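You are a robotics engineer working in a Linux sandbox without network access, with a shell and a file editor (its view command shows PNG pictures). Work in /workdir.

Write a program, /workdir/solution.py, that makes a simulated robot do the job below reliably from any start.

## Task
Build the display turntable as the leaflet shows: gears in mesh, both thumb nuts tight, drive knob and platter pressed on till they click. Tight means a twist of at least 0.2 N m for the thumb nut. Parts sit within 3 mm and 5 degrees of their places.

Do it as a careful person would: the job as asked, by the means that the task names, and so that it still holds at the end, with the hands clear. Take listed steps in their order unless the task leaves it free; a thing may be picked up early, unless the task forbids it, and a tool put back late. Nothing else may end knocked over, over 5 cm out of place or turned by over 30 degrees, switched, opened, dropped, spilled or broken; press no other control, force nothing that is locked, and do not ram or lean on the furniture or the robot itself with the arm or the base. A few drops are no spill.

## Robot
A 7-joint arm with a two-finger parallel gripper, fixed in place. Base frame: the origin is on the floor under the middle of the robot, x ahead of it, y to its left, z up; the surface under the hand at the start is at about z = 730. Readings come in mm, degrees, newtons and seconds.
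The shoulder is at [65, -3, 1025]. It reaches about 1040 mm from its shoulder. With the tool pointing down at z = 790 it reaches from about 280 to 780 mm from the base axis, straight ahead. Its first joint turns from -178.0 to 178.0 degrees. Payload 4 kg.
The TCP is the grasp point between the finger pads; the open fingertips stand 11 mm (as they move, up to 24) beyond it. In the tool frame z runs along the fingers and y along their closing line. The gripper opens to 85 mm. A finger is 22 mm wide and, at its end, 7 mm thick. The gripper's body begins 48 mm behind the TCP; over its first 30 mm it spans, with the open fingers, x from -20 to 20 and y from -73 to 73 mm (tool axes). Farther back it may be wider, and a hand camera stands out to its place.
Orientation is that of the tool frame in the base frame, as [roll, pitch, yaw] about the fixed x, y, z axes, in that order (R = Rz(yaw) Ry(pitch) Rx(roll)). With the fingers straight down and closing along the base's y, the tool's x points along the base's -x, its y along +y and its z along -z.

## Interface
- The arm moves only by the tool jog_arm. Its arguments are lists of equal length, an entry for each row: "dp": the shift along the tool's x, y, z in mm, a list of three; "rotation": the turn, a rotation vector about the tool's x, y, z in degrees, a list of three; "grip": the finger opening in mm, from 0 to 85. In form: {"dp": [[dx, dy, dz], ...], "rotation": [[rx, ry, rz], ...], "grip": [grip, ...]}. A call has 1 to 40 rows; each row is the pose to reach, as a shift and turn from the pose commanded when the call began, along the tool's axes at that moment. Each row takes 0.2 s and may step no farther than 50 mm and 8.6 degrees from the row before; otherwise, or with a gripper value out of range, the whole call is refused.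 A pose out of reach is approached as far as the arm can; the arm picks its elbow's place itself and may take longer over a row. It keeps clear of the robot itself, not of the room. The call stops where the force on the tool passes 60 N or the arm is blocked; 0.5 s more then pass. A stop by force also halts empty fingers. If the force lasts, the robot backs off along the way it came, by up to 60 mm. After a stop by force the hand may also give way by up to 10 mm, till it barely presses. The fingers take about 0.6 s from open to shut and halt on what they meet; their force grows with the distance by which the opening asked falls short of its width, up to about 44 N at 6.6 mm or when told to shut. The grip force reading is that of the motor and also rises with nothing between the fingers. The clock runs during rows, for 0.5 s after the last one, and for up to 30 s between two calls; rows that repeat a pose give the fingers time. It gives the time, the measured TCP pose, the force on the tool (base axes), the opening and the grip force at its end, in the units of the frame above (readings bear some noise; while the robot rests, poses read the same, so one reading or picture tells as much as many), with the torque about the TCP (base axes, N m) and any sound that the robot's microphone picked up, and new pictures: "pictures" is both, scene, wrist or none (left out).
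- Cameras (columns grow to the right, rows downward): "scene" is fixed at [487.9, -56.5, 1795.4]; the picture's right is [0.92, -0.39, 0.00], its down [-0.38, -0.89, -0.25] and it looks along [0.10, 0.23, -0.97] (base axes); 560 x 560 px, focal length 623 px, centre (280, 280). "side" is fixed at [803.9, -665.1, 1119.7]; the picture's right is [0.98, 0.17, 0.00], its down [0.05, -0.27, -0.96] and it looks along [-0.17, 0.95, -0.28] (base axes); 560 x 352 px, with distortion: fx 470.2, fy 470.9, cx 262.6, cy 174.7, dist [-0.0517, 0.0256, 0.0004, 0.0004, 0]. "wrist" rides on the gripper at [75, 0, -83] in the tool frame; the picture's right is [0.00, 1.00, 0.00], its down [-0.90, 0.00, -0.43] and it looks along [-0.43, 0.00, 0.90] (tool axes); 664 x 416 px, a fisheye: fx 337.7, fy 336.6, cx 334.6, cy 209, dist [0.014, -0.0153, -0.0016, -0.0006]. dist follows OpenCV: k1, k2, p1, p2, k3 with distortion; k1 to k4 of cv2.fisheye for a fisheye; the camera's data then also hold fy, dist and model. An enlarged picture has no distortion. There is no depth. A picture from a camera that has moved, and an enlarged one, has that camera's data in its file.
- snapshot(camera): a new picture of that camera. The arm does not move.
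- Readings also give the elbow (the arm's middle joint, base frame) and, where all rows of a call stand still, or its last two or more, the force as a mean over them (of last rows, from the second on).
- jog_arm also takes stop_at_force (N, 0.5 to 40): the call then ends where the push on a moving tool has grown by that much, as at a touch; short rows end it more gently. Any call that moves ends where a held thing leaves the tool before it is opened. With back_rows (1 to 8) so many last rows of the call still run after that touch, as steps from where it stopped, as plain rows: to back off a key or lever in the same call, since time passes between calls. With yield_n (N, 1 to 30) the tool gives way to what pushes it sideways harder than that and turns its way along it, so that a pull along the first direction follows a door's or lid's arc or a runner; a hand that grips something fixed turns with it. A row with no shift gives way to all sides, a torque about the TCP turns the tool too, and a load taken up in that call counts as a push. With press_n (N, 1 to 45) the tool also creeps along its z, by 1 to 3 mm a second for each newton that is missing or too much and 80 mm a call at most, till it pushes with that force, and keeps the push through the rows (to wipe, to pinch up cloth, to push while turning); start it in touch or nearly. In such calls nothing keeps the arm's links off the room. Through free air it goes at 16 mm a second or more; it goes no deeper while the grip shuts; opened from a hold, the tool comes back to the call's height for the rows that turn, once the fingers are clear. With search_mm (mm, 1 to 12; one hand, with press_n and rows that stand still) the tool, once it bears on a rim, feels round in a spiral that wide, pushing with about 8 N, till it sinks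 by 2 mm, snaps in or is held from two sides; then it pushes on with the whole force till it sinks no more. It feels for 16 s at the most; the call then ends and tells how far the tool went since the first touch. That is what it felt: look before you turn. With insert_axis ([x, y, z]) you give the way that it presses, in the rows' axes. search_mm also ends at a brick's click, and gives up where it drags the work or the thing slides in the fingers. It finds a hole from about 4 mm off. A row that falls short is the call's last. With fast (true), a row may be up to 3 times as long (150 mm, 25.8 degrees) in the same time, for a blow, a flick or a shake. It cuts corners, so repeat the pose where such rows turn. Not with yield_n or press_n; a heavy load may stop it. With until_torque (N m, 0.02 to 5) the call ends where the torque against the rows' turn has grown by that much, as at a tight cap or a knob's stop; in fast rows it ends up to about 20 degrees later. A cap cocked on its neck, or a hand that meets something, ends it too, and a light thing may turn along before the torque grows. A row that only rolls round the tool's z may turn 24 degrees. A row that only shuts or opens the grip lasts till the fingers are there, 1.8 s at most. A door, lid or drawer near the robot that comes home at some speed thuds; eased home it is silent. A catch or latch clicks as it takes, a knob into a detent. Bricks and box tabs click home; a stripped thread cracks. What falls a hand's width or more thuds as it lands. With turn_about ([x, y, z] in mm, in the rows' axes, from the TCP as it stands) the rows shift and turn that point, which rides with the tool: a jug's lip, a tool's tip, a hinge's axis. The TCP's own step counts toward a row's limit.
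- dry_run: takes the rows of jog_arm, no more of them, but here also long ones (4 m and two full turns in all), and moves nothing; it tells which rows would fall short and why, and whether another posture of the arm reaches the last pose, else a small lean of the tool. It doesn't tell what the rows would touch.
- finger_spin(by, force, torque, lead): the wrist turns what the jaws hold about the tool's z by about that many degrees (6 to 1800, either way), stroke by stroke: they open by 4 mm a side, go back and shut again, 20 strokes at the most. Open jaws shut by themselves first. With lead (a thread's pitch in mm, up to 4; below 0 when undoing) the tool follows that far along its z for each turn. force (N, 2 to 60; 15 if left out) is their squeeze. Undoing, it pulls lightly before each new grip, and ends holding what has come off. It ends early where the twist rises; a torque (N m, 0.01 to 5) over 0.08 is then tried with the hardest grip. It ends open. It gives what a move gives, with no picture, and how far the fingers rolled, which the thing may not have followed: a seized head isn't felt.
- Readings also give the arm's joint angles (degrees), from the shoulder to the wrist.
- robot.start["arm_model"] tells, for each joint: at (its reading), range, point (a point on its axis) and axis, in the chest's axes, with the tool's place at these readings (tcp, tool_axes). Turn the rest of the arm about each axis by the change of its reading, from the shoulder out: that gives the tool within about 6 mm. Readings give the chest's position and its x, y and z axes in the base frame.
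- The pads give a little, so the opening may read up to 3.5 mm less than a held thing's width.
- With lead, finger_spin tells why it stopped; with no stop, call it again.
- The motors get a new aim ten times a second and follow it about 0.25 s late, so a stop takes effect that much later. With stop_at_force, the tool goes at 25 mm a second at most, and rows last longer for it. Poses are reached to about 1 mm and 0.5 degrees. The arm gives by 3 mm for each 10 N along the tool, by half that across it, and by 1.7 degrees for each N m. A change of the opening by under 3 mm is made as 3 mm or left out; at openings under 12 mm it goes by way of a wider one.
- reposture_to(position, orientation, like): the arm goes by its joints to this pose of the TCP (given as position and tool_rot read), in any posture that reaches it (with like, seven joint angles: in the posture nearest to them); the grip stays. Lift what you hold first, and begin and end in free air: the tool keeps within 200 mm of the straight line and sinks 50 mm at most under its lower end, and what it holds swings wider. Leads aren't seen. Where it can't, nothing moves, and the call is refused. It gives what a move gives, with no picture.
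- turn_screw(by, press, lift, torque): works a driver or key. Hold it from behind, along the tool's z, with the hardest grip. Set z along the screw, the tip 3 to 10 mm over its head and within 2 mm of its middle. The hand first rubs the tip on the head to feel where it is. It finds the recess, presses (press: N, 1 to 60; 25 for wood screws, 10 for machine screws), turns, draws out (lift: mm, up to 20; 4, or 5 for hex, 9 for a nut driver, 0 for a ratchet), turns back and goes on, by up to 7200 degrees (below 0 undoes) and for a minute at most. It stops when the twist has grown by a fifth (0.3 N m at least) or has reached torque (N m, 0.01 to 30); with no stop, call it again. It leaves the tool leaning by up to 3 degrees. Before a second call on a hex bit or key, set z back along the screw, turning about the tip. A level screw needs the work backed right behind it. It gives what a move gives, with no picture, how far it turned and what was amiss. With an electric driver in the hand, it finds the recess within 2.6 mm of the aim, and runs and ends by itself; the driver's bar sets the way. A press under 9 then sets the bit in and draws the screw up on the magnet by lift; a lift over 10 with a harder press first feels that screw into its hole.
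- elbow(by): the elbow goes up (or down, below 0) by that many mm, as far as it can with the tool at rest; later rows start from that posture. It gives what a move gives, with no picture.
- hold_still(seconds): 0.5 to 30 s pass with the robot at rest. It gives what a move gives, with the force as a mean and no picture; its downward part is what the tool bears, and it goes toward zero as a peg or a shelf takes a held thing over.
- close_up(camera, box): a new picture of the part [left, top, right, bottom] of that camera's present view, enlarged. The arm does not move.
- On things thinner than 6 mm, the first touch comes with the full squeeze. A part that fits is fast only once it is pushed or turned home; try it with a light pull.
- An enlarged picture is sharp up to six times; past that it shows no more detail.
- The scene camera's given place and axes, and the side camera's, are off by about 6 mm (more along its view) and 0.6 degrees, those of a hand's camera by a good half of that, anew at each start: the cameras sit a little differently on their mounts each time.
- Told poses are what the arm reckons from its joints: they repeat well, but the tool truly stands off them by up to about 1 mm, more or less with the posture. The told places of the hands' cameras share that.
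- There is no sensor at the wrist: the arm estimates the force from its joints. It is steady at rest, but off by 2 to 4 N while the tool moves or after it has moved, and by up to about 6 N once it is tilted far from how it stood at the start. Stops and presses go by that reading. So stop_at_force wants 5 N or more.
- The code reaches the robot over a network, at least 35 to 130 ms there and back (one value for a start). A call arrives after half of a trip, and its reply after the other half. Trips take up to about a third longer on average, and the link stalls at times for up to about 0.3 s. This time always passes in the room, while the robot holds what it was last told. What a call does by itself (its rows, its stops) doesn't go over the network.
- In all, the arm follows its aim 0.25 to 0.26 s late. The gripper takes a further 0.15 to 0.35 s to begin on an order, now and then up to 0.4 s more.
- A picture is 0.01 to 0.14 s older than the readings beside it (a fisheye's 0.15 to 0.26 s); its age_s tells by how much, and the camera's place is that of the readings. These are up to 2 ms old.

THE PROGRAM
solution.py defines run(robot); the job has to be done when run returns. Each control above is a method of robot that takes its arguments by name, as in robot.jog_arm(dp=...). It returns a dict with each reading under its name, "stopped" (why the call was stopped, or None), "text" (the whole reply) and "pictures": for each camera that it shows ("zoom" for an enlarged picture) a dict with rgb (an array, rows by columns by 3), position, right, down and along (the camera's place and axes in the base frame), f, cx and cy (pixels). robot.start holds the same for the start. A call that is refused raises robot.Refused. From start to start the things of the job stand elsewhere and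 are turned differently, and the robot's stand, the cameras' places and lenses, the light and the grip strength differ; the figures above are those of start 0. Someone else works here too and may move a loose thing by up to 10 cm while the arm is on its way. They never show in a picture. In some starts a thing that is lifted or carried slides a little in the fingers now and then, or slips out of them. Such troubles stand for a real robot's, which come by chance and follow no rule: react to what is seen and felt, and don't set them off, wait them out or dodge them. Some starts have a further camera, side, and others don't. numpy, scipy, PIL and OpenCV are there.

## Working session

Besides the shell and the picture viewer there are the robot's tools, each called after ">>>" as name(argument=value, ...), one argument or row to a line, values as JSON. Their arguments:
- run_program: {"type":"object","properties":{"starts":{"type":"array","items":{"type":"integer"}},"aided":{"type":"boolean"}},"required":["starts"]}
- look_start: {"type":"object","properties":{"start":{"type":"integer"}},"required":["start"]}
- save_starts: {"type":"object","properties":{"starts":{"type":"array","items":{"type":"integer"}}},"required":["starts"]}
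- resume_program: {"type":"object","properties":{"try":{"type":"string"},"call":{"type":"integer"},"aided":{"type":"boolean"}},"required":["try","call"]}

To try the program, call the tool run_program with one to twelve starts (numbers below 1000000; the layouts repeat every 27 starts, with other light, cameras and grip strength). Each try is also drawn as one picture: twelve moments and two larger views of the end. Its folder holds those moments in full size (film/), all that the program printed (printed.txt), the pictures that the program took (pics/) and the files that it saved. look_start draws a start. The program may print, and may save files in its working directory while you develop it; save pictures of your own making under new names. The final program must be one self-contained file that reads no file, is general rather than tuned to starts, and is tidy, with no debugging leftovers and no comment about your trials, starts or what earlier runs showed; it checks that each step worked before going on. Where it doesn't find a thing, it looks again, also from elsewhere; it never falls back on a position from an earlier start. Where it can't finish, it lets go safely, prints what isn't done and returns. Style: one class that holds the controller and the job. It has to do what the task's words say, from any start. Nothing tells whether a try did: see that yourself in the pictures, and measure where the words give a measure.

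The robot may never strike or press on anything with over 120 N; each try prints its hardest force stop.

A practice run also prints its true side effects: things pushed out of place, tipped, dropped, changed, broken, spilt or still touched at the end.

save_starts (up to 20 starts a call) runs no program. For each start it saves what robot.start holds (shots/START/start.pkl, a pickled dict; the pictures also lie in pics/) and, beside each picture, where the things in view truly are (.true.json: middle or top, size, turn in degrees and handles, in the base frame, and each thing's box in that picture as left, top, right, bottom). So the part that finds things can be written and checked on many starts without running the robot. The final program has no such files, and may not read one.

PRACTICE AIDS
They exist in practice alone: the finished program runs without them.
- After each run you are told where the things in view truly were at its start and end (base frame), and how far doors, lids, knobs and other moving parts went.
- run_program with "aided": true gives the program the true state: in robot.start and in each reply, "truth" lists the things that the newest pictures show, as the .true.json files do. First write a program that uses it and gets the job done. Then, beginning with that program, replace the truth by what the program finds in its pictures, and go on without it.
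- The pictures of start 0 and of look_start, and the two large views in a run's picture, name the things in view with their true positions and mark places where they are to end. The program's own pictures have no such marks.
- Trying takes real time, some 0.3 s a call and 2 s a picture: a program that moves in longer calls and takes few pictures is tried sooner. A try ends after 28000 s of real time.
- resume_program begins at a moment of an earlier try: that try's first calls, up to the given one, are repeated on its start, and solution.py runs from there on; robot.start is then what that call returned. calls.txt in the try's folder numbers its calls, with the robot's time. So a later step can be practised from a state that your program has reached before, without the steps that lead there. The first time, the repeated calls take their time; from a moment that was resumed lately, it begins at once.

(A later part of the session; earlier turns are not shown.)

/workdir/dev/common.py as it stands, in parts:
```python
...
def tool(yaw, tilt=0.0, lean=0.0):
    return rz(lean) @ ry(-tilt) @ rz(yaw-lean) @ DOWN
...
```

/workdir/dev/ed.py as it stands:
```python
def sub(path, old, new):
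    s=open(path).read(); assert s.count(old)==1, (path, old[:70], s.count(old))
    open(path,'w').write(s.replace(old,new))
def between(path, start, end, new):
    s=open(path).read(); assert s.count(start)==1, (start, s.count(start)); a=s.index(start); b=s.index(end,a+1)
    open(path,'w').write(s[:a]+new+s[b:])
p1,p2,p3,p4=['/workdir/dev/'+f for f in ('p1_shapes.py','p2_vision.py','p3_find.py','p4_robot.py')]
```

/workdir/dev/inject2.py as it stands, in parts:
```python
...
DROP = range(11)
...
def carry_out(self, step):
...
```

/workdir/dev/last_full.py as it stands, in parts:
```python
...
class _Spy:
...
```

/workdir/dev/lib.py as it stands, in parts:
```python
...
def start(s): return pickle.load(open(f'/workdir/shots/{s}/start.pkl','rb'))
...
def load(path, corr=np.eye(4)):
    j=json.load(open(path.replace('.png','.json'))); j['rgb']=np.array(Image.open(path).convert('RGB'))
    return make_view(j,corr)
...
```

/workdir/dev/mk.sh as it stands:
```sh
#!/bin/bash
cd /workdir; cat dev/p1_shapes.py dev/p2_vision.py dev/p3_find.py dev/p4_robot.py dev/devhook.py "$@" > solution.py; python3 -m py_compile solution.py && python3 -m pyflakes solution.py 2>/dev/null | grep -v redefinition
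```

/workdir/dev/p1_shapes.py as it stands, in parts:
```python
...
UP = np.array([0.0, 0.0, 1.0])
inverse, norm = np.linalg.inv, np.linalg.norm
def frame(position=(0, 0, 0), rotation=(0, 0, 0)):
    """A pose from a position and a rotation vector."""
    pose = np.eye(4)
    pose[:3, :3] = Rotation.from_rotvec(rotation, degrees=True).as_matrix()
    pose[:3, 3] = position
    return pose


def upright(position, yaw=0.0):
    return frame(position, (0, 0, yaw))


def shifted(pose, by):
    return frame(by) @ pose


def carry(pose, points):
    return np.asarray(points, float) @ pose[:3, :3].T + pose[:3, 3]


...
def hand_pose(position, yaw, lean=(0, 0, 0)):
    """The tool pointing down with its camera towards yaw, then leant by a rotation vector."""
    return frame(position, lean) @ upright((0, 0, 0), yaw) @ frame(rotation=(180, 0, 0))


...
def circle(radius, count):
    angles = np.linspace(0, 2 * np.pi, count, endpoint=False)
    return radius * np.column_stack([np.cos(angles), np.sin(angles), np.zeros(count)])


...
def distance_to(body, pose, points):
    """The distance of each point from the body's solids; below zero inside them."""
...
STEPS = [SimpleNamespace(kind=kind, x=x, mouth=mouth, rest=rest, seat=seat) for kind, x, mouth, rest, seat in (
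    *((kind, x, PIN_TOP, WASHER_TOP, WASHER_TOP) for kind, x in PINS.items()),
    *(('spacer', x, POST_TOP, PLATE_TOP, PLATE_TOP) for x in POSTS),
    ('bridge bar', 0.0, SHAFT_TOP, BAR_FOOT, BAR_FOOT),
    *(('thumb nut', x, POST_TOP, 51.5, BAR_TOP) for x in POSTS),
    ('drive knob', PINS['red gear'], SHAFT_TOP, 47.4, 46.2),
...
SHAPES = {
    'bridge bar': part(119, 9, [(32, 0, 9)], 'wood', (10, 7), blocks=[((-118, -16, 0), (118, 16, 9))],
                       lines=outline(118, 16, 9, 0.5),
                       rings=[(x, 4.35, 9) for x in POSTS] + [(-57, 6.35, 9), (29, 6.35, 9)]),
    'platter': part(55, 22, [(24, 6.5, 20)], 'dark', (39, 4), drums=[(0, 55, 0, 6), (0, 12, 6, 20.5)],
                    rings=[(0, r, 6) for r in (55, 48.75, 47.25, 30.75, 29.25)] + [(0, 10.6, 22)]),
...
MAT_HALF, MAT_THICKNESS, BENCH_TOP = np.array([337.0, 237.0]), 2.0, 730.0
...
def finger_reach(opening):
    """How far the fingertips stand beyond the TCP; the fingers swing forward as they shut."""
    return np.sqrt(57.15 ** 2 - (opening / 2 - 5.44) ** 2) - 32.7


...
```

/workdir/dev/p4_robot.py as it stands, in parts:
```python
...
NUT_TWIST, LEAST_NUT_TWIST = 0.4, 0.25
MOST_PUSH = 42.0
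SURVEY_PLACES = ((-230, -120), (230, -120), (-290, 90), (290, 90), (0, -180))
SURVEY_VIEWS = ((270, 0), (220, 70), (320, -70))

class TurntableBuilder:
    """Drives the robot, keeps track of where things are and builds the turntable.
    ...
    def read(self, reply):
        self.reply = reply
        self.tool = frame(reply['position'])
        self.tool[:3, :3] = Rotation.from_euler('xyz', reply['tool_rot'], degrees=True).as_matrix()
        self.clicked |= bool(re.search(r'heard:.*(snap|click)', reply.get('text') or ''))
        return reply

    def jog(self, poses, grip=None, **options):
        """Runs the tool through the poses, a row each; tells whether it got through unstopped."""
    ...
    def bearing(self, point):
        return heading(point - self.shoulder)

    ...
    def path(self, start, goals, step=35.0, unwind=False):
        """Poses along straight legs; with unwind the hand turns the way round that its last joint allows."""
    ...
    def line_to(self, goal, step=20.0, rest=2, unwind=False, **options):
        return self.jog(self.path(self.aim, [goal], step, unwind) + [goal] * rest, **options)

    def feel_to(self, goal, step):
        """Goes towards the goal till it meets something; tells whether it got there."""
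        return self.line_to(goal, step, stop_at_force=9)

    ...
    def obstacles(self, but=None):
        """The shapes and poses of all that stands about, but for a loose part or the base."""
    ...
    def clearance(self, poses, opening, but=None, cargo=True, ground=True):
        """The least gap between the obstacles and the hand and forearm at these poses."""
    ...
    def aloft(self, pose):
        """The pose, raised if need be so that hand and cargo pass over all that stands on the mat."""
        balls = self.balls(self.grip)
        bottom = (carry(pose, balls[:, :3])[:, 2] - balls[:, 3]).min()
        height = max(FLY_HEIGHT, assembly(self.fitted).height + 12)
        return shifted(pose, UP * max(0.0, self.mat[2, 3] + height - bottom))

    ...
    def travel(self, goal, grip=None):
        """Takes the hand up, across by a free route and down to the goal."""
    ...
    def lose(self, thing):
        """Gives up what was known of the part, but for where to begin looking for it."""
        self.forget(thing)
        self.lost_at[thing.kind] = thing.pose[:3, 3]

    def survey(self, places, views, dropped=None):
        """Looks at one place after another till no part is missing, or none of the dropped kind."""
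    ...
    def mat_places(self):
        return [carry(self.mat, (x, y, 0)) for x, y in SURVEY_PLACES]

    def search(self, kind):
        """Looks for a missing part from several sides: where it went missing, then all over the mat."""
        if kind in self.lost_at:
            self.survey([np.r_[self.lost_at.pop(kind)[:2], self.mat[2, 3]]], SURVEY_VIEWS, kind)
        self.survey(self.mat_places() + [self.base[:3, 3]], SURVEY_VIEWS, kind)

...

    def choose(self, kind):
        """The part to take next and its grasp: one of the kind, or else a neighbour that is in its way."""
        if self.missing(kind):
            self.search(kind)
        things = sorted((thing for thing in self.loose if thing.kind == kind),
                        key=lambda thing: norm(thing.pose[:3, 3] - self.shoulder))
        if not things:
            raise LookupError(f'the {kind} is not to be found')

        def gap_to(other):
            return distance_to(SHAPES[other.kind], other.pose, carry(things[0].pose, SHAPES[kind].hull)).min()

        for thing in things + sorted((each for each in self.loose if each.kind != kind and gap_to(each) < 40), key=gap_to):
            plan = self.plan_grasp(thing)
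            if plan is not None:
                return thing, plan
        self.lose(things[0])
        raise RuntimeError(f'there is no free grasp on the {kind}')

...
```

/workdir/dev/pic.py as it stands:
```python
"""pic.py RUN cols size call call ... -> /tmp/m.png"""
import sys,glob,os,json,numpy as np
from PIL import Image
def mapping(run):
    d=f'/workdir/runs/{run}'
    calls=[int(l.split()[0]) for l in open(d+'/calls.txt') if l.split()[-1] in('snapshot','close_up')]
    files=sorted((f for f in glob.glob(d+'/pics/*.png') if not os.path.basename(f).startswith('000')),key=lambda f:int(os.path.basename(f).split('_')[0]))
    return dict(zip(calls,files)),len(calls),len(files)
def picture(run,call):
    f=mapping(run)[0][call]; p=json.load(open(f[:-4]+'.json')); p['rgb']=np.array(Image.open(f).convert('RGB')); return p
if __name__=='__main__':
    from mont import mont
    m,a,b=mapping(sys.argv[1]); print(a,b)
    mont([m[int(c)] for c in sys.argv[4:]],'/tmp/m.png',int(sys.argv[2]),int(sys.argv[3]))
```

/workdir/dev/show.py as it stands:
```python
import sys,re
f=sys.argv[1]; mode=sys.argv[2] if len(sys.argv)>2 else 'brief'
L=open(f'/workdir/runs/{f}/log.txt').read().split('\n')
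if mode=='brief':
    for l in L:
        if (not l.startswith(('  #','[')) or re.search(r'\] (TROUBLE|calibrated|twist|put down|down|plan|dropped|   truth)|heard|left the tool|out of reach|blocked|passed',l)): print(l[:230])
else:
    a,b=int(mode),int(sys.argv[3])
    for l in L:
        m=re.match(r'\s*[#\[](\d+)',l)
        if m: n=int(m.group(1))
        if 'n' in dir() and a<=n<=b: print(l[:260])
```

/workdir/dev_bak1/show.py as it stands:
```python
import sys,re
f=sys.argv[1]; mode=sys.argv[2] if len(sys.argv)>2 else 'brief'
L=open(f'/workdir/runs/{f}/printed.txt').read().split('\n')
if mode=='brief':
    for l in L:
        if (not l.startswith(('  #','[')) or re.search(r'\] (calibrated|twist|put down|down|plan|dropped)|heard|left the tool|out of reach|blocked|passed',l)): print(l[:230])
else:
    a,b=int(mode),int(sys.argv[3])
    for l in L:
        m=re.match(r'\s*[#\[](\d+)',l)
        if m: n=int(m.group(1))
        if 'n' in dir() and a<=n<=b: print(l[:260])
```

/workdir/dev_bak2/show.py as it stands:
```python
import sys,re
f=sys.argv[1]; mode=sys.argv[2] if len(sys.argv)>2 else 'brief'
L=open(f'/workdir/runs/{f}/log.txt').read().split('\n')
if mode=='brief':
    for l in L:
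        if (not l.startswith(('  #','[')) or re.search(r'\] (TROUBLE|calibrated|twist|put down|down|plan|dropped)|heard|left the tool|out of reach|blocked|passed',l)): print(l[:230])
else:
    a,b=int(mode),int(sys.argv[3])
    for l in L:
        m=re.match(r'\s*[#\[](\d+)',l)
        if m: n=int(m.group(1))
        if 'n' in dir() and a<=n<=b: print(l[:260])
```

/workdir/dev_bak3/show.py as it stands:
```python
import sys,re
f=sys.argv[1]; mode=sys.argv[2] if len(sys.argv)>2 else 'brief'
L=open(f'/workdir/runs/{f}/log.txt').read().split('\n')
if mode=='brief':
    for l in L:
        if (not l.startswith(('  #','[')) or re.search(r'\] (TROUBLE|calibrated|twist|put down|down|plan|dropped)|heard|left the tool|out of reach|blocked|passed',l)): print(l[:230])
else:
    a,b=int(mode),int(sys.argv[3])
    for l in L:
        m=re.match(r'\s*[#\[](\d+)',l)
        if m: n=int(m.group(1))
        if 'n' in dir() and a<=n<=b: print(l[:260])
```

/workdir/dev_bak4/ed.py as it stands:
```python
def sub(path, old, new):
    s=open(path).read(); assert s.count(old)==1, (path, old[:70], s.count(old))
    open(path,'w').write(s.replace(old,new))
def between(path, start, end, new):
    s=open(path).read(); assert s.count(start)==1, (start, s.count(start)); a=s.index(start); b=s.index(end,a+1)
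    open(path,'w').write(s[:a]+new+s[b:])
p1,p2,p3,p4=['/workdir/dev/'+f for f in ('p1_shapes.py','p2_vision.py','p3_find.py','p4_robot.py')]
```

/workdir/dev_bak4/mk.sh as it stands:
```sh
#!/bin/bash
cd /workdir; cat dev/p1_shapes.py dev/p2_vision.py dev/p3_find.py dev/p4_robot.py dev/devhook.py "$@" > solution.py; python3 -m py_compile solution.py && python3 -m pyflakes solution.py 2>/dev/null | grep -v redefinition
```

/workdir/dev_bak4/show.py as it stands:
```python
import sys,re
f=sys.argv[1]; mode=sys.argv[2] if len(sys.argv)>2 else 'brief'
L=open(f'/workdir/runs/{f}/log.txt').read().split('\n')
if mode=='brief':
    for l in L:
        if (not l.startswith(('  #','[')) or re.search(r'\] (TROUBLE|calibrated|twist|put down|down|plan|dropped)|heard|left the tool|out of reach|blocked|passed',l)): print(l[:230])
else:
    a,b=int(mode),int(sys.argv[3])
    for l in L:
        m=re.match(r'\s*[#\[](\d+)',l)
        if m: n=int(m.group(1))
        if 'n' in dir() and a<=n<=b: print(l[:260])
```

```bash
cd /workdir; for s in 0 2 4 6; do echo == $s; python3 dev/show.py 024_start$s | grep -E "truth|dropped|put down|TROUBLE" | uniq -f1 | cut -c1-170 | grep -v "tilt None"; done; python3 - <<'EOF'
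from PIL import Image
ims=[Image.open(f'/workdir/runs/024_start{s}/film.png').crop((120,600,1280,1000)) for s in (0,2,4,6)]
M=Image.new('RGB',(1160,1600))
for k,i in enumerate(ims): M.paste(i,(0,400*k))
M.save('/tmp/m.png')
EOF
```

```text
== 0
[45]    truth white gear [508.0, 377.0, 754.0] tilt 0 on base [174.0, -22.0, 22.0]
[54] dropped white gear (567.66 280.06 811.71 | yaw -38.29 tip 0.20 0.10) 5
[56]    truth white gear [553.0, 287.0, 783.0] tilt 51 on base [89.0, 33.0, 51.0]
[57] TROUBLE the white gear has slipped out of the fingers
[74]    truth white gear [553.0, 287.0, 783.0] tilt 51 on base [89.0, 33.0, 51.0]
[96]    truth yellow gear [363.0, 398.0, 742.0] tilt 0 on base [309.0, 34.0, 10.0]
[102] dropped yellow gear (691.85 210.99 809.58 | yaw 15.57 tip 0.36 -0.03) 21
[104]    truth yellow gear [675.0, 220.0, 754.0] tilt 0 on base [-50.0, 29.0, 22.0]
[105] TROUBLE the yellow gear has slipped out of the fingers
[122]    truth yellow gear [675.0, 220.0, 754.0] tilt 0 on base [-50.0, 29.0, 22.0]
[143]    truth red gear [456.0, 512.0, 754.0] tilt 0 on base [287.0, -111.0, 22.0]
[149] dropped red gear (528.71 412.65 812.77 | yaw -75.96 tip 0.13 -0.05) 5
[151]    truth red gear [509.0, 440.0, 754.0] tilt 0 on base [205.0, -76.0, 22.0]
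[152] TROUBLE the red gear has slipped out of the fingers
[163]    truth red gear [509.0, 440.0, 754.0] tilt 0 on base [205.0, -76.0, 22.0]
[185]    truth spacer [290.0, 426.0, 743.0] tilt 0 on base [386.0, 48.0, 11.0]
[191] dropped spacer (532.09 290.16 811.61 | yaw -74.10 tip 0.14 -0.03) 14
[193]    truth spacer [504.0, 306.0, 743.0] tilt 0 on base [141.0, 42.0, 11.0]
[193]    truth spacer [447.0, 372.0, 743.0] tilt 0 on base [224.0, 14.0, 11.0]
[194] TROUBLE the spacer has slipped out of the fingers
[205]    truth spacer [447.0, 372.0, 743.0] tilt 0 on base [224.0, 14.0, 11.0]
[226]    truth bridge bar [527.0, 237.0, 736.0] tilt 0 on base [86.0, 90.0, 4.0]
[234] put down (444.82 476.03 732.48 | yaw 134.95 tip -0.14 0.00)
[240]    truth spacer [504.0, 306.0, 743.0] tilt 0 on base [141.0, 42.0, 11.0]
[246] dropped spacer (513.40 295.05 812.38 | yaw -19.70 tip 0.02 0.32) 2
[248]    truth spacer [434.0, 335.0, 740.0] tilt 90 on base [216.0, 53.0, 8.0]
[248]    truth spacer [736.0, 219.0, 755.0] tilt 0 on base [-103.0, -1.0, 23.0]
[249] TROUBLE the spacer has slipped out of the fingers
[287] TROUBLE the fingers have not closed on the spacer
[358]    truth spacer [434.0, 335.0, 740.0] tilt 90 on base [216.0, 53.0, 8.0]
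[366] put down (338.29 439.67 733.00 | yaw 99.91 tip -0.09 -0.20)
[372]    truth spacer [338.0, 440.0, 743.0] tilt 0 on base [352.0, 11.0, 11.0]
[393]    truth bridge bar [445.0, 475.0, 736.0] tilt 0 on base [278.0, -73.0, 4.0]
[399] dropped bridge bar (580.24 280.27 811.92 | yaw 146.32 tip 0.03 -0.14) 12
[401]    truth bridge bar [543.0, 266.0, 743.0] tilt 153 on base [87.0, 57.0, 11.0]
[402] TROUBLE the bridge bar has slipped out of the fingers
[417] TROUBLE there is no free grasp on the bridge bar
== 2
[45]    truth white gear [278.0, 421.0, 754.0] tilt 0 on base [-251.0, 18.0, 22.0]
[51] dropped white gear (315.50 365.19 812.39 | yaw -46.01 tip 0.22 -0.02) 2
[53]    truth white gear [294.0, 393.0, 754.0] tilt 0 on base [-220.0, 8.0, 22.0]
[54] TROUBLE the white gear has slipped out of the fingers
[65]    truth white gear [294.0, 393.0, 754.0] tilt 0 on base [-220.0, 8.0, 22.0]
[86]    truth yellow gear [299.0, 155.0, 742.0] tilt 0 on base [-56.0, -164.0, 10.0]
[92] dropped yellow gear (424.37 191.33 811.81 | yaw 23.19 tip 0.19 0.11) 7
[94]    truth yellow gear [401.0, 186.0, 751.0] tilt 0 on base [-2.0, -72.0, 19.0]
[95] TROUBLE the yellow gear has slipped out of the fingers
[112]    truth yellow gear [401.0, 186.0, 751.0] tilt 0 on base [-2.0, -72.0, 19.0]
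[133]    truth red gear [280.0, 261.0, 754.0] tilt 0 on base [-142.0, -99.0, 22.0]
[139] dropped red gear (333.62 288.50 811.47 | yaw -91.16 tip 0.20 -0.01) 6
[141]    truth red gear [291.0, 256.0, 743.0] tilt 110 on base [-130.0, -95.0, 11.0]
[142] TROUBLE the red gear has slipped out of the fingers
[159]    truth red gear [291.0, 256.0, 743.0] tilt 110 on base [-130.0, -95.0, 11.0]
[166] put down (336.42 526.79 750.50 | yaw 134.28 tip 54.06 2.34)
[174]    truth red gear [315.0, 526.0, 743.0] tilt 110 on base [-295.0, 120.0, 11.0]
[178] TROUBLE the red gear has slipped out of the fingers
[193]    truth red gear [307.0, 492.0, 754.0] tilt 0 on base [-278.0, 90.0, 22.0]
[217]    truth spacer [210.0, 360.0, 743.0] tilt 0 on base [-260.0, -73.0, 11.0]
[223] dropped spacer (320.21 305.56 810.25 | yaw -109.61 tip 0.21 -0.19) 9
[225]    truth spacer [317.0, 306.0, 743.0] tilt 0 on base [-145.0, -41.0, 11.0]
[225]    truth spacer [382.0, 563.0, 743.0] tilt 0 on base [-270.0, 193.0, 11.0]
[226] TROUBLE the spacer has slipped out of the fingers
[237]    truth spacer [317.0, 306.0, 743.0] tilt 0 on base [-145.0, -41.0, 11.0]
[258]    truth spacer [382.0, 563.0, 743.0] tilt 0 on base [-271.0, 193.0, 11.0]
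[264] dropped spacer (358.69 471.66 812.09 | yaw -49.90 tip 0.09 -0.11) 5
[266]    truth spacer [375.0, 308.0, 755.0] tilt 0 on base [-104.0, 0.0, 23.0]
[266]    truth spacer [352.0, 496.0, 743.0] tilt 0 on base [-248.0, 123.0, 11.0]
[267] TROUBLE the spacer has slipped out of the fingers
[278]    truth spacer [352.0, 496.0, 743.0] tilt 0 on base [-248.0, 123.0, 11.0]
[299]    truth bridge bar [408.0, 158.0, 736.0] tilt 0 on base [22.0, -89.0, 4.0]
[305] dropped bridge bar (414.16 198.83 810.81 | yaw -42.51 tip 0.20 0.22) 1
[307]    truth bridge bar [412.0, 177.0, 736.0] tilt 0 on base [13.0, -72.0, 4.0]
[308] TROUBLE the bridge bar has slipped out of the fingers
[319]    truth thumb nut [513.0, 38.0, 738.0] tilt 0 on base [181.0, -106.0, 6.0]
[326] put down (605.22 138.41 731.93 | yaw -35.00 tip 0.07 0.12)
[329] TROUBLE there is no free grasp on the bridge bar
== 4
[44]    truth white gear [572.0, 405.0, 754.0] tilt 0 on base [-258.0, 78.0, 23.0]
[50] dropped white gear (474.96 141.15 811.14 | yaw -111.95 tip -0.17 -0.23) 14
[52]    truth white gear [478.0, 169.0, 767.0] tilt 3 on base [-31.0, -36.0, 36.0]
[53] TROUBLE the white gear has slipped out of the fingers
[70]    truth white gear [478.0, 169.0, 767.0] tilt 3 on base [-31.0, -36.0, 36.0]
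[91]    truth yellow gear [377.0, 494.0, 741.0] tilt 4 on base [-363.0, -108.0, 10.0]
[97] dropped yellow gear (460.60 158.20 810.72 | yaw -149.01 tip 0.16 0.24) 22
[99]    truth yellow gear [460.0, 157.0, 750.0] tilt 25 on base [-21.0, -54.0, 19.0]
[100] TROUBLE the yellow gear has slipped out of the fingers
[129]    truth yellow gear [460.0, 157.0, 750.0] tilt 25 on base [-21.0, -54.0, 19.0]
[136] put down (549.65 371.09 731.51 | yaw -128.60 tip -0.23 -0.03)
[142]    truth yellow gear [550.0, 370.0, 742.0] tilt 0 on base [-225.0, 54.0, 11.0]
[163]    truth red gear [436.0, 382.0, 754.0] tilt 0 on base [-247.0, -59.0, 23.0]
[169] dropped red gear (494.07 250.89 811.02 | yaw 144.83 tip -0.09 -0.03) 17
[171]    truth red gear [480.0, 266.0, 750.0] tilt 126 on base [-127.0, -25.0, 19.0]
[172] TROUBLE the red gear has slipped out of the fingers
[190]    truth red gear [480.0, 266.0, 750.0] tilt 126 on base [-127.0, -25.0, 19.0]
[198] put down (549.34 352.12 743.03 | yaw -34.74 tip 1.46 -20.42)
[204]    truth red gear [550.0, 353.0, 754.0] tilt 0 on base [-208.0, 52.0, 23.0]
[226]    truth spacer [342.0, 401.0, 743.0] tilt 0 on base [-273.0, -151.0, 12.0]
[232] dropped spacer (465.17 280.52 810.30 | yaw 175.20 tip 0.27 -0.26) 14
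[234]    truth spacer [433.0, 231.0, 740.0] tilt 90 on base [-96.0, -75.0, 9.0]
[234]    truth spacer [486.0, 431.0, 743.0] tilt 0 on base [-290.0, -5.0, 12.0]
[235] TROUBLE the spacer has slipped out of the fingers
[252]    truth spacer [486.0, 431.0, 743.0] tilt 0 on base [-290.0, -5.0, 12.0]
[273]    truth bridge bar [384.0, 172.0, 736.0] tilt 0 on base [-42.0, -129.0, 5.0]
[280] put down (374.86 370.88 731.75 | yaw 90.00 tip 0.00 0.00)
[286]    truth spacer [433.0, 231.0, 740.0] tilt 90 on base [-97.0, -75.0, 9.0]
[293] put down (548.58 373.41 734.29 | yaw 37.47 tip 7.63 -11.30)
[299]    truth spacer [553.0, 370.0, 743.0] tilt 180 on base [-225.0, 57.0, 12.0]
[305] dropped spacer (497.41 151.70 811.65 | yaw 16.67 tip -0.07 -0.12) 11
[307]    truth spacer [449.0, 122.0, 740.0] tilt 90 on base [13.0, -68.0, 9.0]
[307]    truth spacer [507.0, 244.0, 755.0] tilt 0 on base [-103.0, -0.0, 24.0]
[308] TROUBLE the spacer has slipped out of the fingers
[352]    truth spacer [449.0, 122.0, 740.0] tilt 90 on base [13.0, -68.0, 9.0]
[359] put down (560.07 367.12 739.82 | yaw 66.94 tip 52.72 -22.44)
[365]    truth spacer [548.0, 372.0, 740.0] tilt 90 on base [-227.0, 52.0, 9.0]
[373] put down (524.85 420.49 731.44 | yaw -142.37 tip 0.00 -0.01)
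[380]    truth spacer [526.0, 420.0, 744.0] tilt 180 on base [-277.0, 34.0, 13.0]
[402]    truth bridge bar [375.0, 370.0, 736.0] tilt 0 on base [-240.0, -121.0, 5.0]
[408] dropped bridge bar (422.87 239.62 811.05 | yaw -8.06 tip 0.04 -0.41) 12
[410]    truth bridge bar [417.0, 263.0, 744.0] tilt 30 on base [-130.0, -88.0, 13.0]
[411] TROUBLE the bridge bar has slipped out of the fingers
[425] TROUBLE there is no free grasp on the bridge bar
== 6
[45]    truth white gear [395.0, 444.0, 754.0] tilt 0 on base [-224.0, -55.0, 22.0]
[51] dropped white gear (497.53 356.32 811.42 | yaw -45.18 tip 0.13 0.16) 6
[53]    truth white gear [475.0, 369.0, 765.0] tilt 4 on base [-115.0, -60.0, 33.0]
[54] TROUBLE the white gear has slipped out of the fingers
[72]    truth white gear [475.0, 369.0, 765.0] tilt 4 on base [-115.0, -60.0, 33.0]
[113]    truth yellow gear [490.0, 666.0, 742.0] tilt 0 on base [-297.0, 175.0, 10.0]
[120] put down (425.33 523.28 731.74 | yaw -49.92 tip -0.06 -0.08)
[126]    truth yellow gear [425.0, 523.0, 742.0] tilt 0 on base [-253.0, 24.0, 10.0]
[132] dropped yellow gear (548.73 312.76 811.16 | yaw -63.17 tip 0.02 -0.28) 12
[134]    truth yellow gear [528.0, 348.0, 754.0] tilt 0 on base [-61.0, -41.0, 22.0]
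[135] TROUBLE the yellow gear has slipped out of the fingers
[152]    truth yellow gear [528.0, 348.0, 754.0] tilt 0 on base [-61.0, -41.0, 22.0]
[173]    truth red gear [323.0, 507.0, 754.0] tilt 0 on base [-319.0, -55.0, 22.0]
[179] dropped red gear (426.72 456.81 810.70 | yaw -86.28 tip 0.14 -0.28) 6
[181]    truth red gear [408.0, 465.0, 754.0] tilt 0 on base [-228.0, -31.0, 22.0]
[182] TROUBLE the red gear has slipped out of the fingers
[193]    truth red gear [408.0, 465.0, 754.0] tilt 0 on base [-228.0, -31.0, 22.0]
[214]    truth spacer [415.0, 251.0, 743.0] tilt 0 on base [-83.0, -189.0, 11.0]
[220] dropped spacer (456.65 369.10 811.24 | yaw -68.98 tip 0.06 0.22) 5
[222]    truth spacer [441.0, 328.0, 743.0] tilt 0 on base [-113.0, -114.0, 11.0]
[222]    truth spacer [387.0, 337.0, 743.0] tilt 0 on base [-160.0, -142.0, 11.0]
[223] TROUBLE the spacer has slipped out of the fingers
[234]    truth spacer [441.0, 328.0, 743.0] tilt 0 on base [-113.0, -114.0, 11.0]
[234]    truth spacer [387.0, 337.0, 743.0] tilt 0 on base [-160.0, -142.0, 11.0]
[255]    truth spacer [441.0, 328.0, 743.0] tilt 0 on base [-113.0, -113.0, 11.0]
[261] dropped spacer (643.19 231.60 811.37 | yaw -6.18 tip 0.01 -0.14) 15
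[263]    truth spacer [625.0, 246.0, 740.0] tilt 90 on base [80.0, -55.0, 8.0]
[263]    truth spacer [523.0, 408.0, 755.0] tilt 0 on base [-103.0, 1.0, 23.0]
[264] TROUBLE the spacer has slipped out of the fingers
[282]    truth bridge bar [539.0, 256.0, 736.0] tilt 0 on base [8.0, -104.0, 4.0]
[289] put down (532.34 240.05 731.75 | yaw 134.96 tip 0.07 0.07)
[292] TROUBLE there is no free grasp on the spacer
```

View /tmp/m.png

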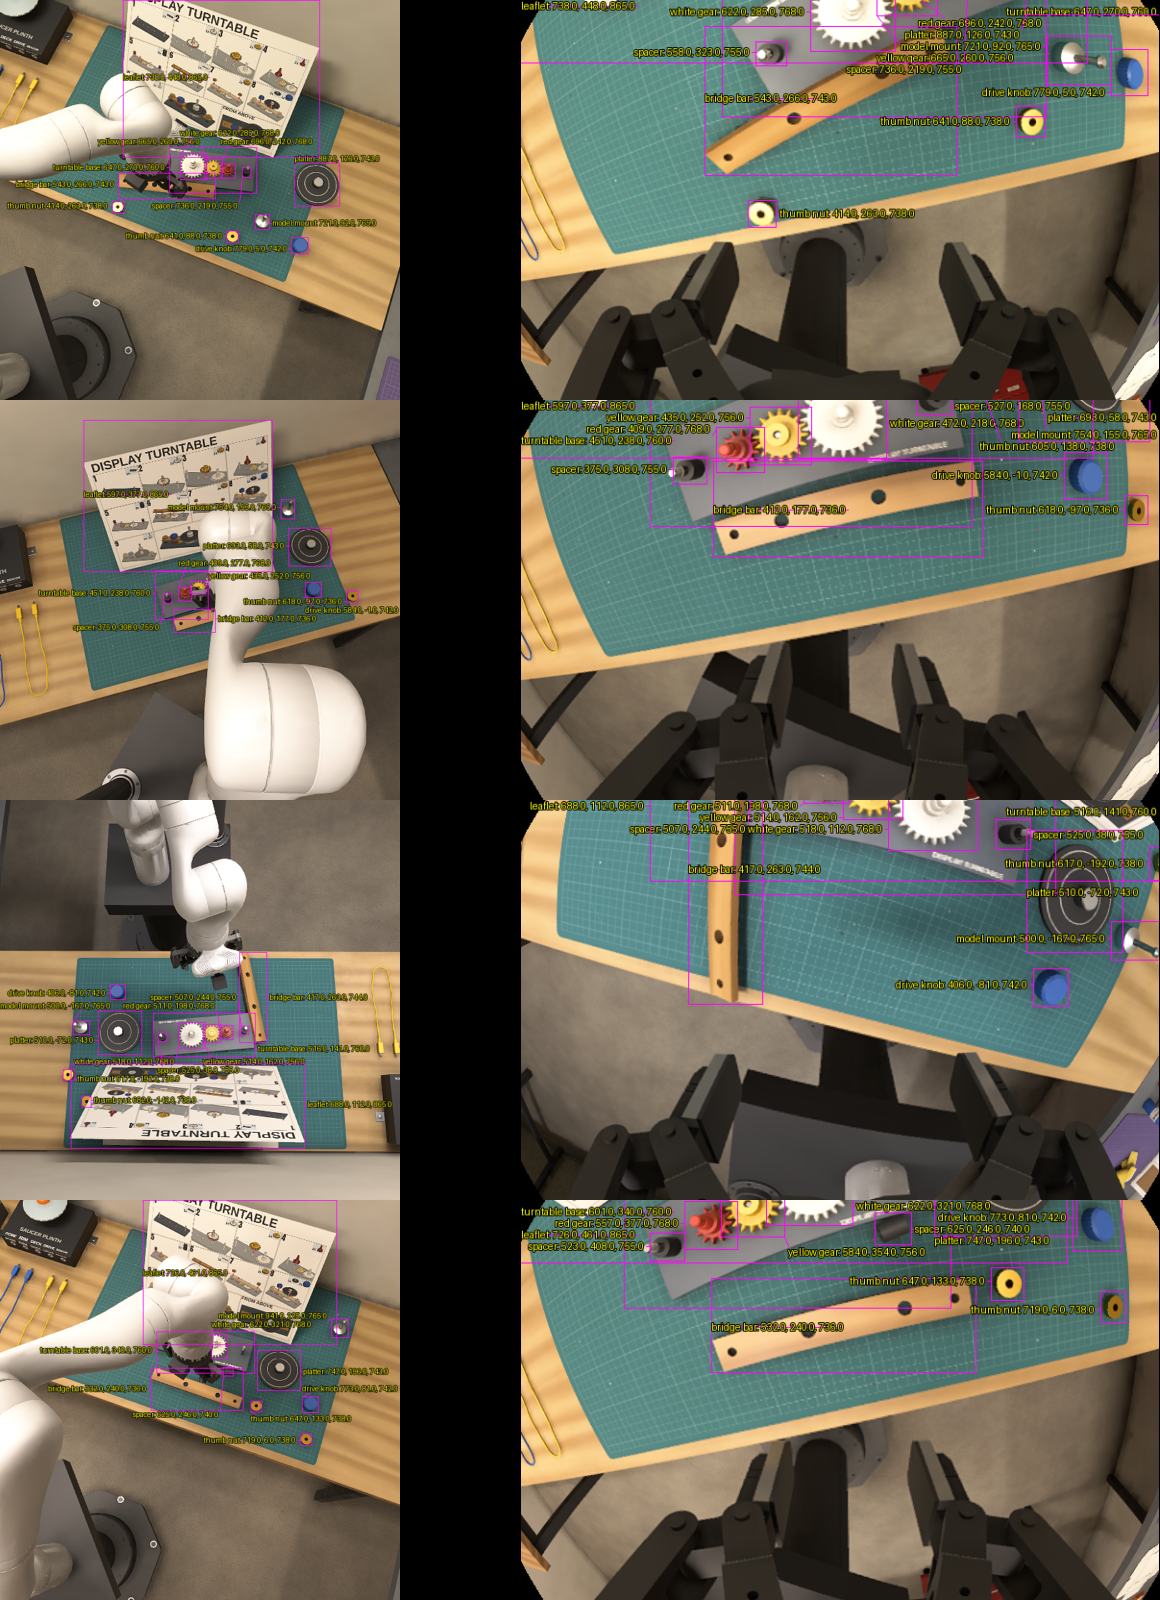

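```bash
cd /workdir
cat > /tmp/e.py <<'EOF'
import sys; sys.path.insert(0,'/workdir/dev')
from ed import *
sub(p4, '''    def choose(self, kind):''', '''    def plan_drag(self, thing):
        """The tool pose with the shut fingers on top of the part, and the shift that leaves the part the most room."""
        body, best = SHAPES[thing.kind], None
        hull = carry(thing.pose, body.hull)
        top = np.r_[hull[hull[:, 2] > hull[:, 2].max() - 2, :2].mean(axis=0), hull[:, 2].max()]
        for way, turn in product(circle(DRAG, 12), range(-90, 91, 30)):
            touch = hand_pose(top + UP * finger_reach(0), self.bearing(top) + turn)
            poses = [shifted(touch, by) for by in (UP * 70, 0 * way, way / 2, way)]
            room = np.mean([min(distance_to(*obstacle, hull + way * share).min() for obstacle in self.obstacles(thing))
                            / share for share in (0.2, 0.5, 1)])
            beyond = (np.abs(carry(inverse(self.mat), top + way)[:2]) - MAT_HALF).max()
            gap = self.clearance(poses, 0, but=thing) if beyond < -20 and all(map(self.reachable, poses)) else -99
            merit = room + min(gap, 8) - abs(turn) / 60
            if gap > -4 and (best is None or merit > best[0]):
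                best = merit, touch, way
        if best is None:
            raise RuntimeError(f'there is no way to get at the {thing.kind}')
        return best[1:]

    def drag_clear(self, thing):
        """Draws the part with the fingertips away from what hems it in."""
        touch, way = self.plan_drag(thing)
        self.note('drag', thing.kind, thing.pose, touch, way)
        self.travel(shifted(touch, UP * 20), 0)
        self.lose(thing)
        self.feel_to(shifted(touch, -UP * 6), 3)
        self.jog(self.path(self.aim, [shifted(self.aim, way)], 2), press_n=7)
        self.aim = self.tool.copy()
        self.line_to(self.aloft(self.aim), 10)

    def choose(self, kind):''')
sub(p4, "MOST_PUSH = 42.0\n", "MOST_PUSH = 42.0\nDRAG = 35.0\n")
sub(p4, '''        self.lose(things[0])
        raise RuntimeError(f'there is no free grasp on the {kind}')''', '''        self.drag_clear(things[0])
        raise RuntimeError(f'there was no free grasp on the {kind}')''')
EOF
python3 /tmp/e.py
cat > dev/resume.py <<'EOF'

RUN, K = '024_start2', 5
def restore(robot):
    import json, pickle, glob
    L = open(f'/workdir/runs/{RUN}/log.txt').read()
    shots = pickle.load(open('/workdir/shots/19/start.pkl', 'rb'))
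    robot.start.setdefault('arm_model', shots['arm_model'])
    robot.start.setdefault('pictures', {})
    b = TurntableBuilder(_Spy(robot))
    b.lenses = {c: {**json.load(open(f'/workdir/runs/{RUN}/pics/000_{c}.json')), 'rgb': cv2.imread(f'/workdir/runs/{RUN}/pics/000_{c}.png')[..., ::-1].copy()} for c in ('wrist', 'scene')}
    P = r'\((\S+) (\S+) (\S+) \| yaw (\S+) .*?\)'
    def pose(g): return upright([float(x) for x in g[:3]], float(g[3]))
    g = re.search(r'calibrated ' + P + r' (\[.*?\]) ' + P, L).groups()
    b.corrections['wrist'], b.base = frame([float(x) for x in g[:3]], eval(g[4])), pose(g[5:])
    guess = pose(re.findall(r'find base scene <' + P, L)[-1])
    b.mat = shifted(pose(re.findall(r'bench ' + P, L)[-1]), (b.base - guess)[:3, 3]); b.mat[2, 3] = b.base[2, 3]
    b.leaflet = pose(re.search(r'\] leaflet <' + P, L).groups())
    b.fitted, b.done, b.grip = STEPS[:K], STEPS[:K], robot.start['opening']
    return b
def run(robot):
    b = restore(robot)
    b.survey(b.mat_places(), SURVEY_VIEWS[:1])
    for step in STEPS[K:K + COUNT]:
        b.carry_out(step)
COUNT = 1
EOF
cat > dev/res.sh <<'EOF'
#!/bin/bash
# res.sh RUN K COUNT [extra]
cd /workdir; sed -i "s/^RUN, K = .*/RUN, K = '$1', $2/; s/^COUNT = .*/COUNT = $3/" dev/resume.py
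sed 's/^DROP = .*/DROP = ()/' dev/inject2.py > /tmp/inj.py; shift 3; dev/mk.sh /tmp/inj.py dev/resume.py "$@"
EOF
chmod +x dev/res.sh; dev/res.sh 024_start2 5 1
```

```text
(no output)
```

>>> resume_program(
  try="024_start2",
  call=329,
  aided=true,
)

```text
start 2: the program crashed; ended at 2360 s after 399 calls; force stops 0; side effects: none; picture: runs/025_start2/film.png
truly, at the start (base frame, mm): turntable base middle [451.0, 238.0, 760.0], turned -42.0 degrees; red gear middle [280.0, 261.0, 754.0], turned 110.0 degrees; yellow gear middle [299.0, 155.0, 742.0], turned 120.0 degrees; white gear middle [278.0, 421.0, 754.0], turned -72.0 degrees; bridge bar middle [408.0, 158.0, 736.0], turned -45.0 degrees; spacer middle [210.0, 360.0, 743.0], turned -171.0 degrees; spacer middle [382.0, 563.0, 743.0], turned 134.0 degrees; model mount middle [754.0, 155.0, 765.0], turned 93.0 degrees; thumb nut middle [513.0, 38.0, 738.0], turned 23.0 degrees; thumb nut middle [618.0, -97.0, 736.0], turned 8.0 degrees; drive knob middle [584.0, -1.0, 742.0], turned 101.0 degrees; platter middle [693.0, 58.0, 743.0], turned -119.0 degrees; leaflet middle [597.0, 377.0, 865.0], turned -45.0 degrees
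truly, at the end (base frame, mm): turntable base middle [451.0, 238.0, 760.0], turned -42.0 degrees; red gear middle [409.0, 277.0, 768.0], turned 82.0 degrees; yellow gear middle [435.0, 252.0, 756.0], turned 123.0 degrees; white gear middle [472.0, 218.0, 768.0], turned -85.0 degrees; bridge bar middle [400.0, 163.0, 748.0], turned -42.0 degrees; spacer middle [375.0, 308.0, 755.0], turned 118.0 degrees; spacer middle [527.0, 168.0, 755.0], turned 22.0 degrees; model mount middle [754.0, 155.0, 765.0], turned 93.0 degrees; thumb nut middle [605.0, 138.0, 738.0], turned 36.0 degrees; thumb nut middle [618.0, -97.0, 736.0], turned 8.0 degrees; drive knob middle [584.0, -1.0, 742.0], turned 101.0 degrees; platter middle [693.0, 58.0, 743.0], turned -119.0 degrees; leaflet middle [597.0, 377.0, 865.0], turned -45.0 degrees
there was no free grasp on the bridge bar; trying again
there was no free grasp on the bridge bar; trying again
HELPED the bridge bar is not to be found
Traceback (most recent call last):
  File "solution.py", line 1670, in carry_out
    _carry_out(self, step)
    ~~~~~~~~~~^^^^^^^^^^^^
  File "solution.py", line 1551, in carry_out
    self.fetch(step.kind)
    ~~~~~~~~~~^^^^^^^^^^^
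  File "solution.py", line 1385, in fetch
    thing, plan = self.choose(kind)
                  ~~~~~~~~~~~^^^^^^
  File "solution.py", line 1263, in choose
    raise LookupError(f'the {kind} is not to be found')
LookupError: the bridge bar is not to be found

During handling of the above exception, another exception occurred:

Traceback (most recent call last):
  File "solution.py", line 1707, in run
    b.carry_out(step)
    ~~~~~~~~~~~^^^^^^
  File "solution.py", line 1682, in carry_out
    _carry_out(self, step)
    ~~~~~~~~~~^^^^^^^^^^^^
  File "solution.py", line 1551, in carry_out
    self.fetch(step.kind)
    ~~~~~~~~~~^^^^^^^^^^^
  File "solution.py", line 1385, in fetch
    thing, plan = self.choose(kind)
                  ~~~~~~~~~~~^^^^^^
  File "solution.py", line 1263, in choose
    raise LookupError(f'the {kind} is not to be found')
LookupError: the bridge bar is not to be found
```

```bash
cd /workdir; python3 dev/show.py 025_start2 0 70 | grep -E -A6 "drag|truth|plan" | cut -c1-230 | head -90; ls runs/025_start2/pics | head -3;  head -3 runs/025_start2/calls.txt
```

```text
[10] drag bridge bar (412.89 177.77 732.31 | yaw -43.93 tip 0.00 0.00) (412.89 177.77 756.50 | yaw 26.73 tip -0.00 0.00) [-18.0, -30.0, 0.0]
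  #11 jog_arm dp=16 grip=0.00 -> [413.1, 177.1, 777.4] F[-0.4, -0.3, -1.1] Tz0.01 w0.0 q[30, 36, 5, 116, -6, 28, 6] t647.0 
  #12 jog_arm dp=11 grip=0.00 stop_at_force=9 -> [413.0, 177.9, 764.8] F[0.5, -0.3, -0.5] Tz0.01 w0.0 q[30, 38, 5, 116, -6, 26, 6] t649.1 ['stopped in row 7: the force on the tool changed by as much as was aske']
  #13 jog_arm dp=18 grip=0.00 press_n=7 -> [396.9, 150.3, 765.0] F[-0.4, 2.7, 9.0] Tz0.14 w0.0 q[26, 36, 3, 122, -6, 22, 9] t653.2 
  #14 jog_arm dp=9 grip=0.00 -> [396.1, 148.0, 828.7] F[0.3, 1.4, -0.9] Tz-0.11 w0.0 q[27, 27, 5, 119, -4, 34, 7] t655.6 
[14] TROUBLE there was no free grasp on the bridge bar
  #15 jog_arm dp=3 grip=0.00 -> [396.0, 148.0, 828.6] F[0.3, 1.3, -0.8] Tz-0.1 w0.0 q[27, 27, 5, 119, -4, 34, 7] t656.8 
--
[22] drag bridge bar (411.07 176.22 732.16 | yaw -42.84 tip 0.00 0.00) (411.07 176.22 756.35 | yaw 26.65 tip -0.00 0.00) [-18.0, -30.0, 0.0]
  #23 jog_arm dp=9 grip=0.00 -> [410.5, 176.0, 776.5] F[0.7, -0.2, -2.1] Tz0.02 w0.0 q[28, 36, 2, 117, -2, 28, 2] t669.3 
  #24 jog_arm dp=11 grip=0.00 stop_at_force=9 -> [410.7, 176.3, 764.7] F[0.6, 0.2, -1.0] Tz0.14 w0.0 q[28, 38, 1, 117, -2, 26, 2] t671.2 ['stopped in row 7: the force on the tool changed by as much as was aske']
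  #25 jog_arm dp=18 grip=0.00 press_n=7 -> [393.4, 146.3, 760.3] F[-0.6, 0.1, -1.8] Tz0.16 w0.0 q[24, 36, 1, 122, -1, 21, 4] t675.4 
  #26 jog_arm dp=10 grip=0.00 -> [393.4, 146.6, 834.2] F[1.1, 0.1, -2.1] Tz-0.21 w0.0 q[24, 26, 1, 119, -1, 34, 4] t677.9 
[26] TROUBLE there was no free grasp on the bridge bar
  #27 jog_arm dp=3 grip=0.00 -> [393.3, 146.5, 834.0] F[1.0, 0.0, -2.1] Tz-0.21 w0.0 q[24, 26, 1, 119, -1, 34, 4] t679.1 
378_wrist.json
378_wrist.png
379_zoom.json
1 0.1 s snapshot
2 0.8 s snapshot
3 3.5 s close_up
```

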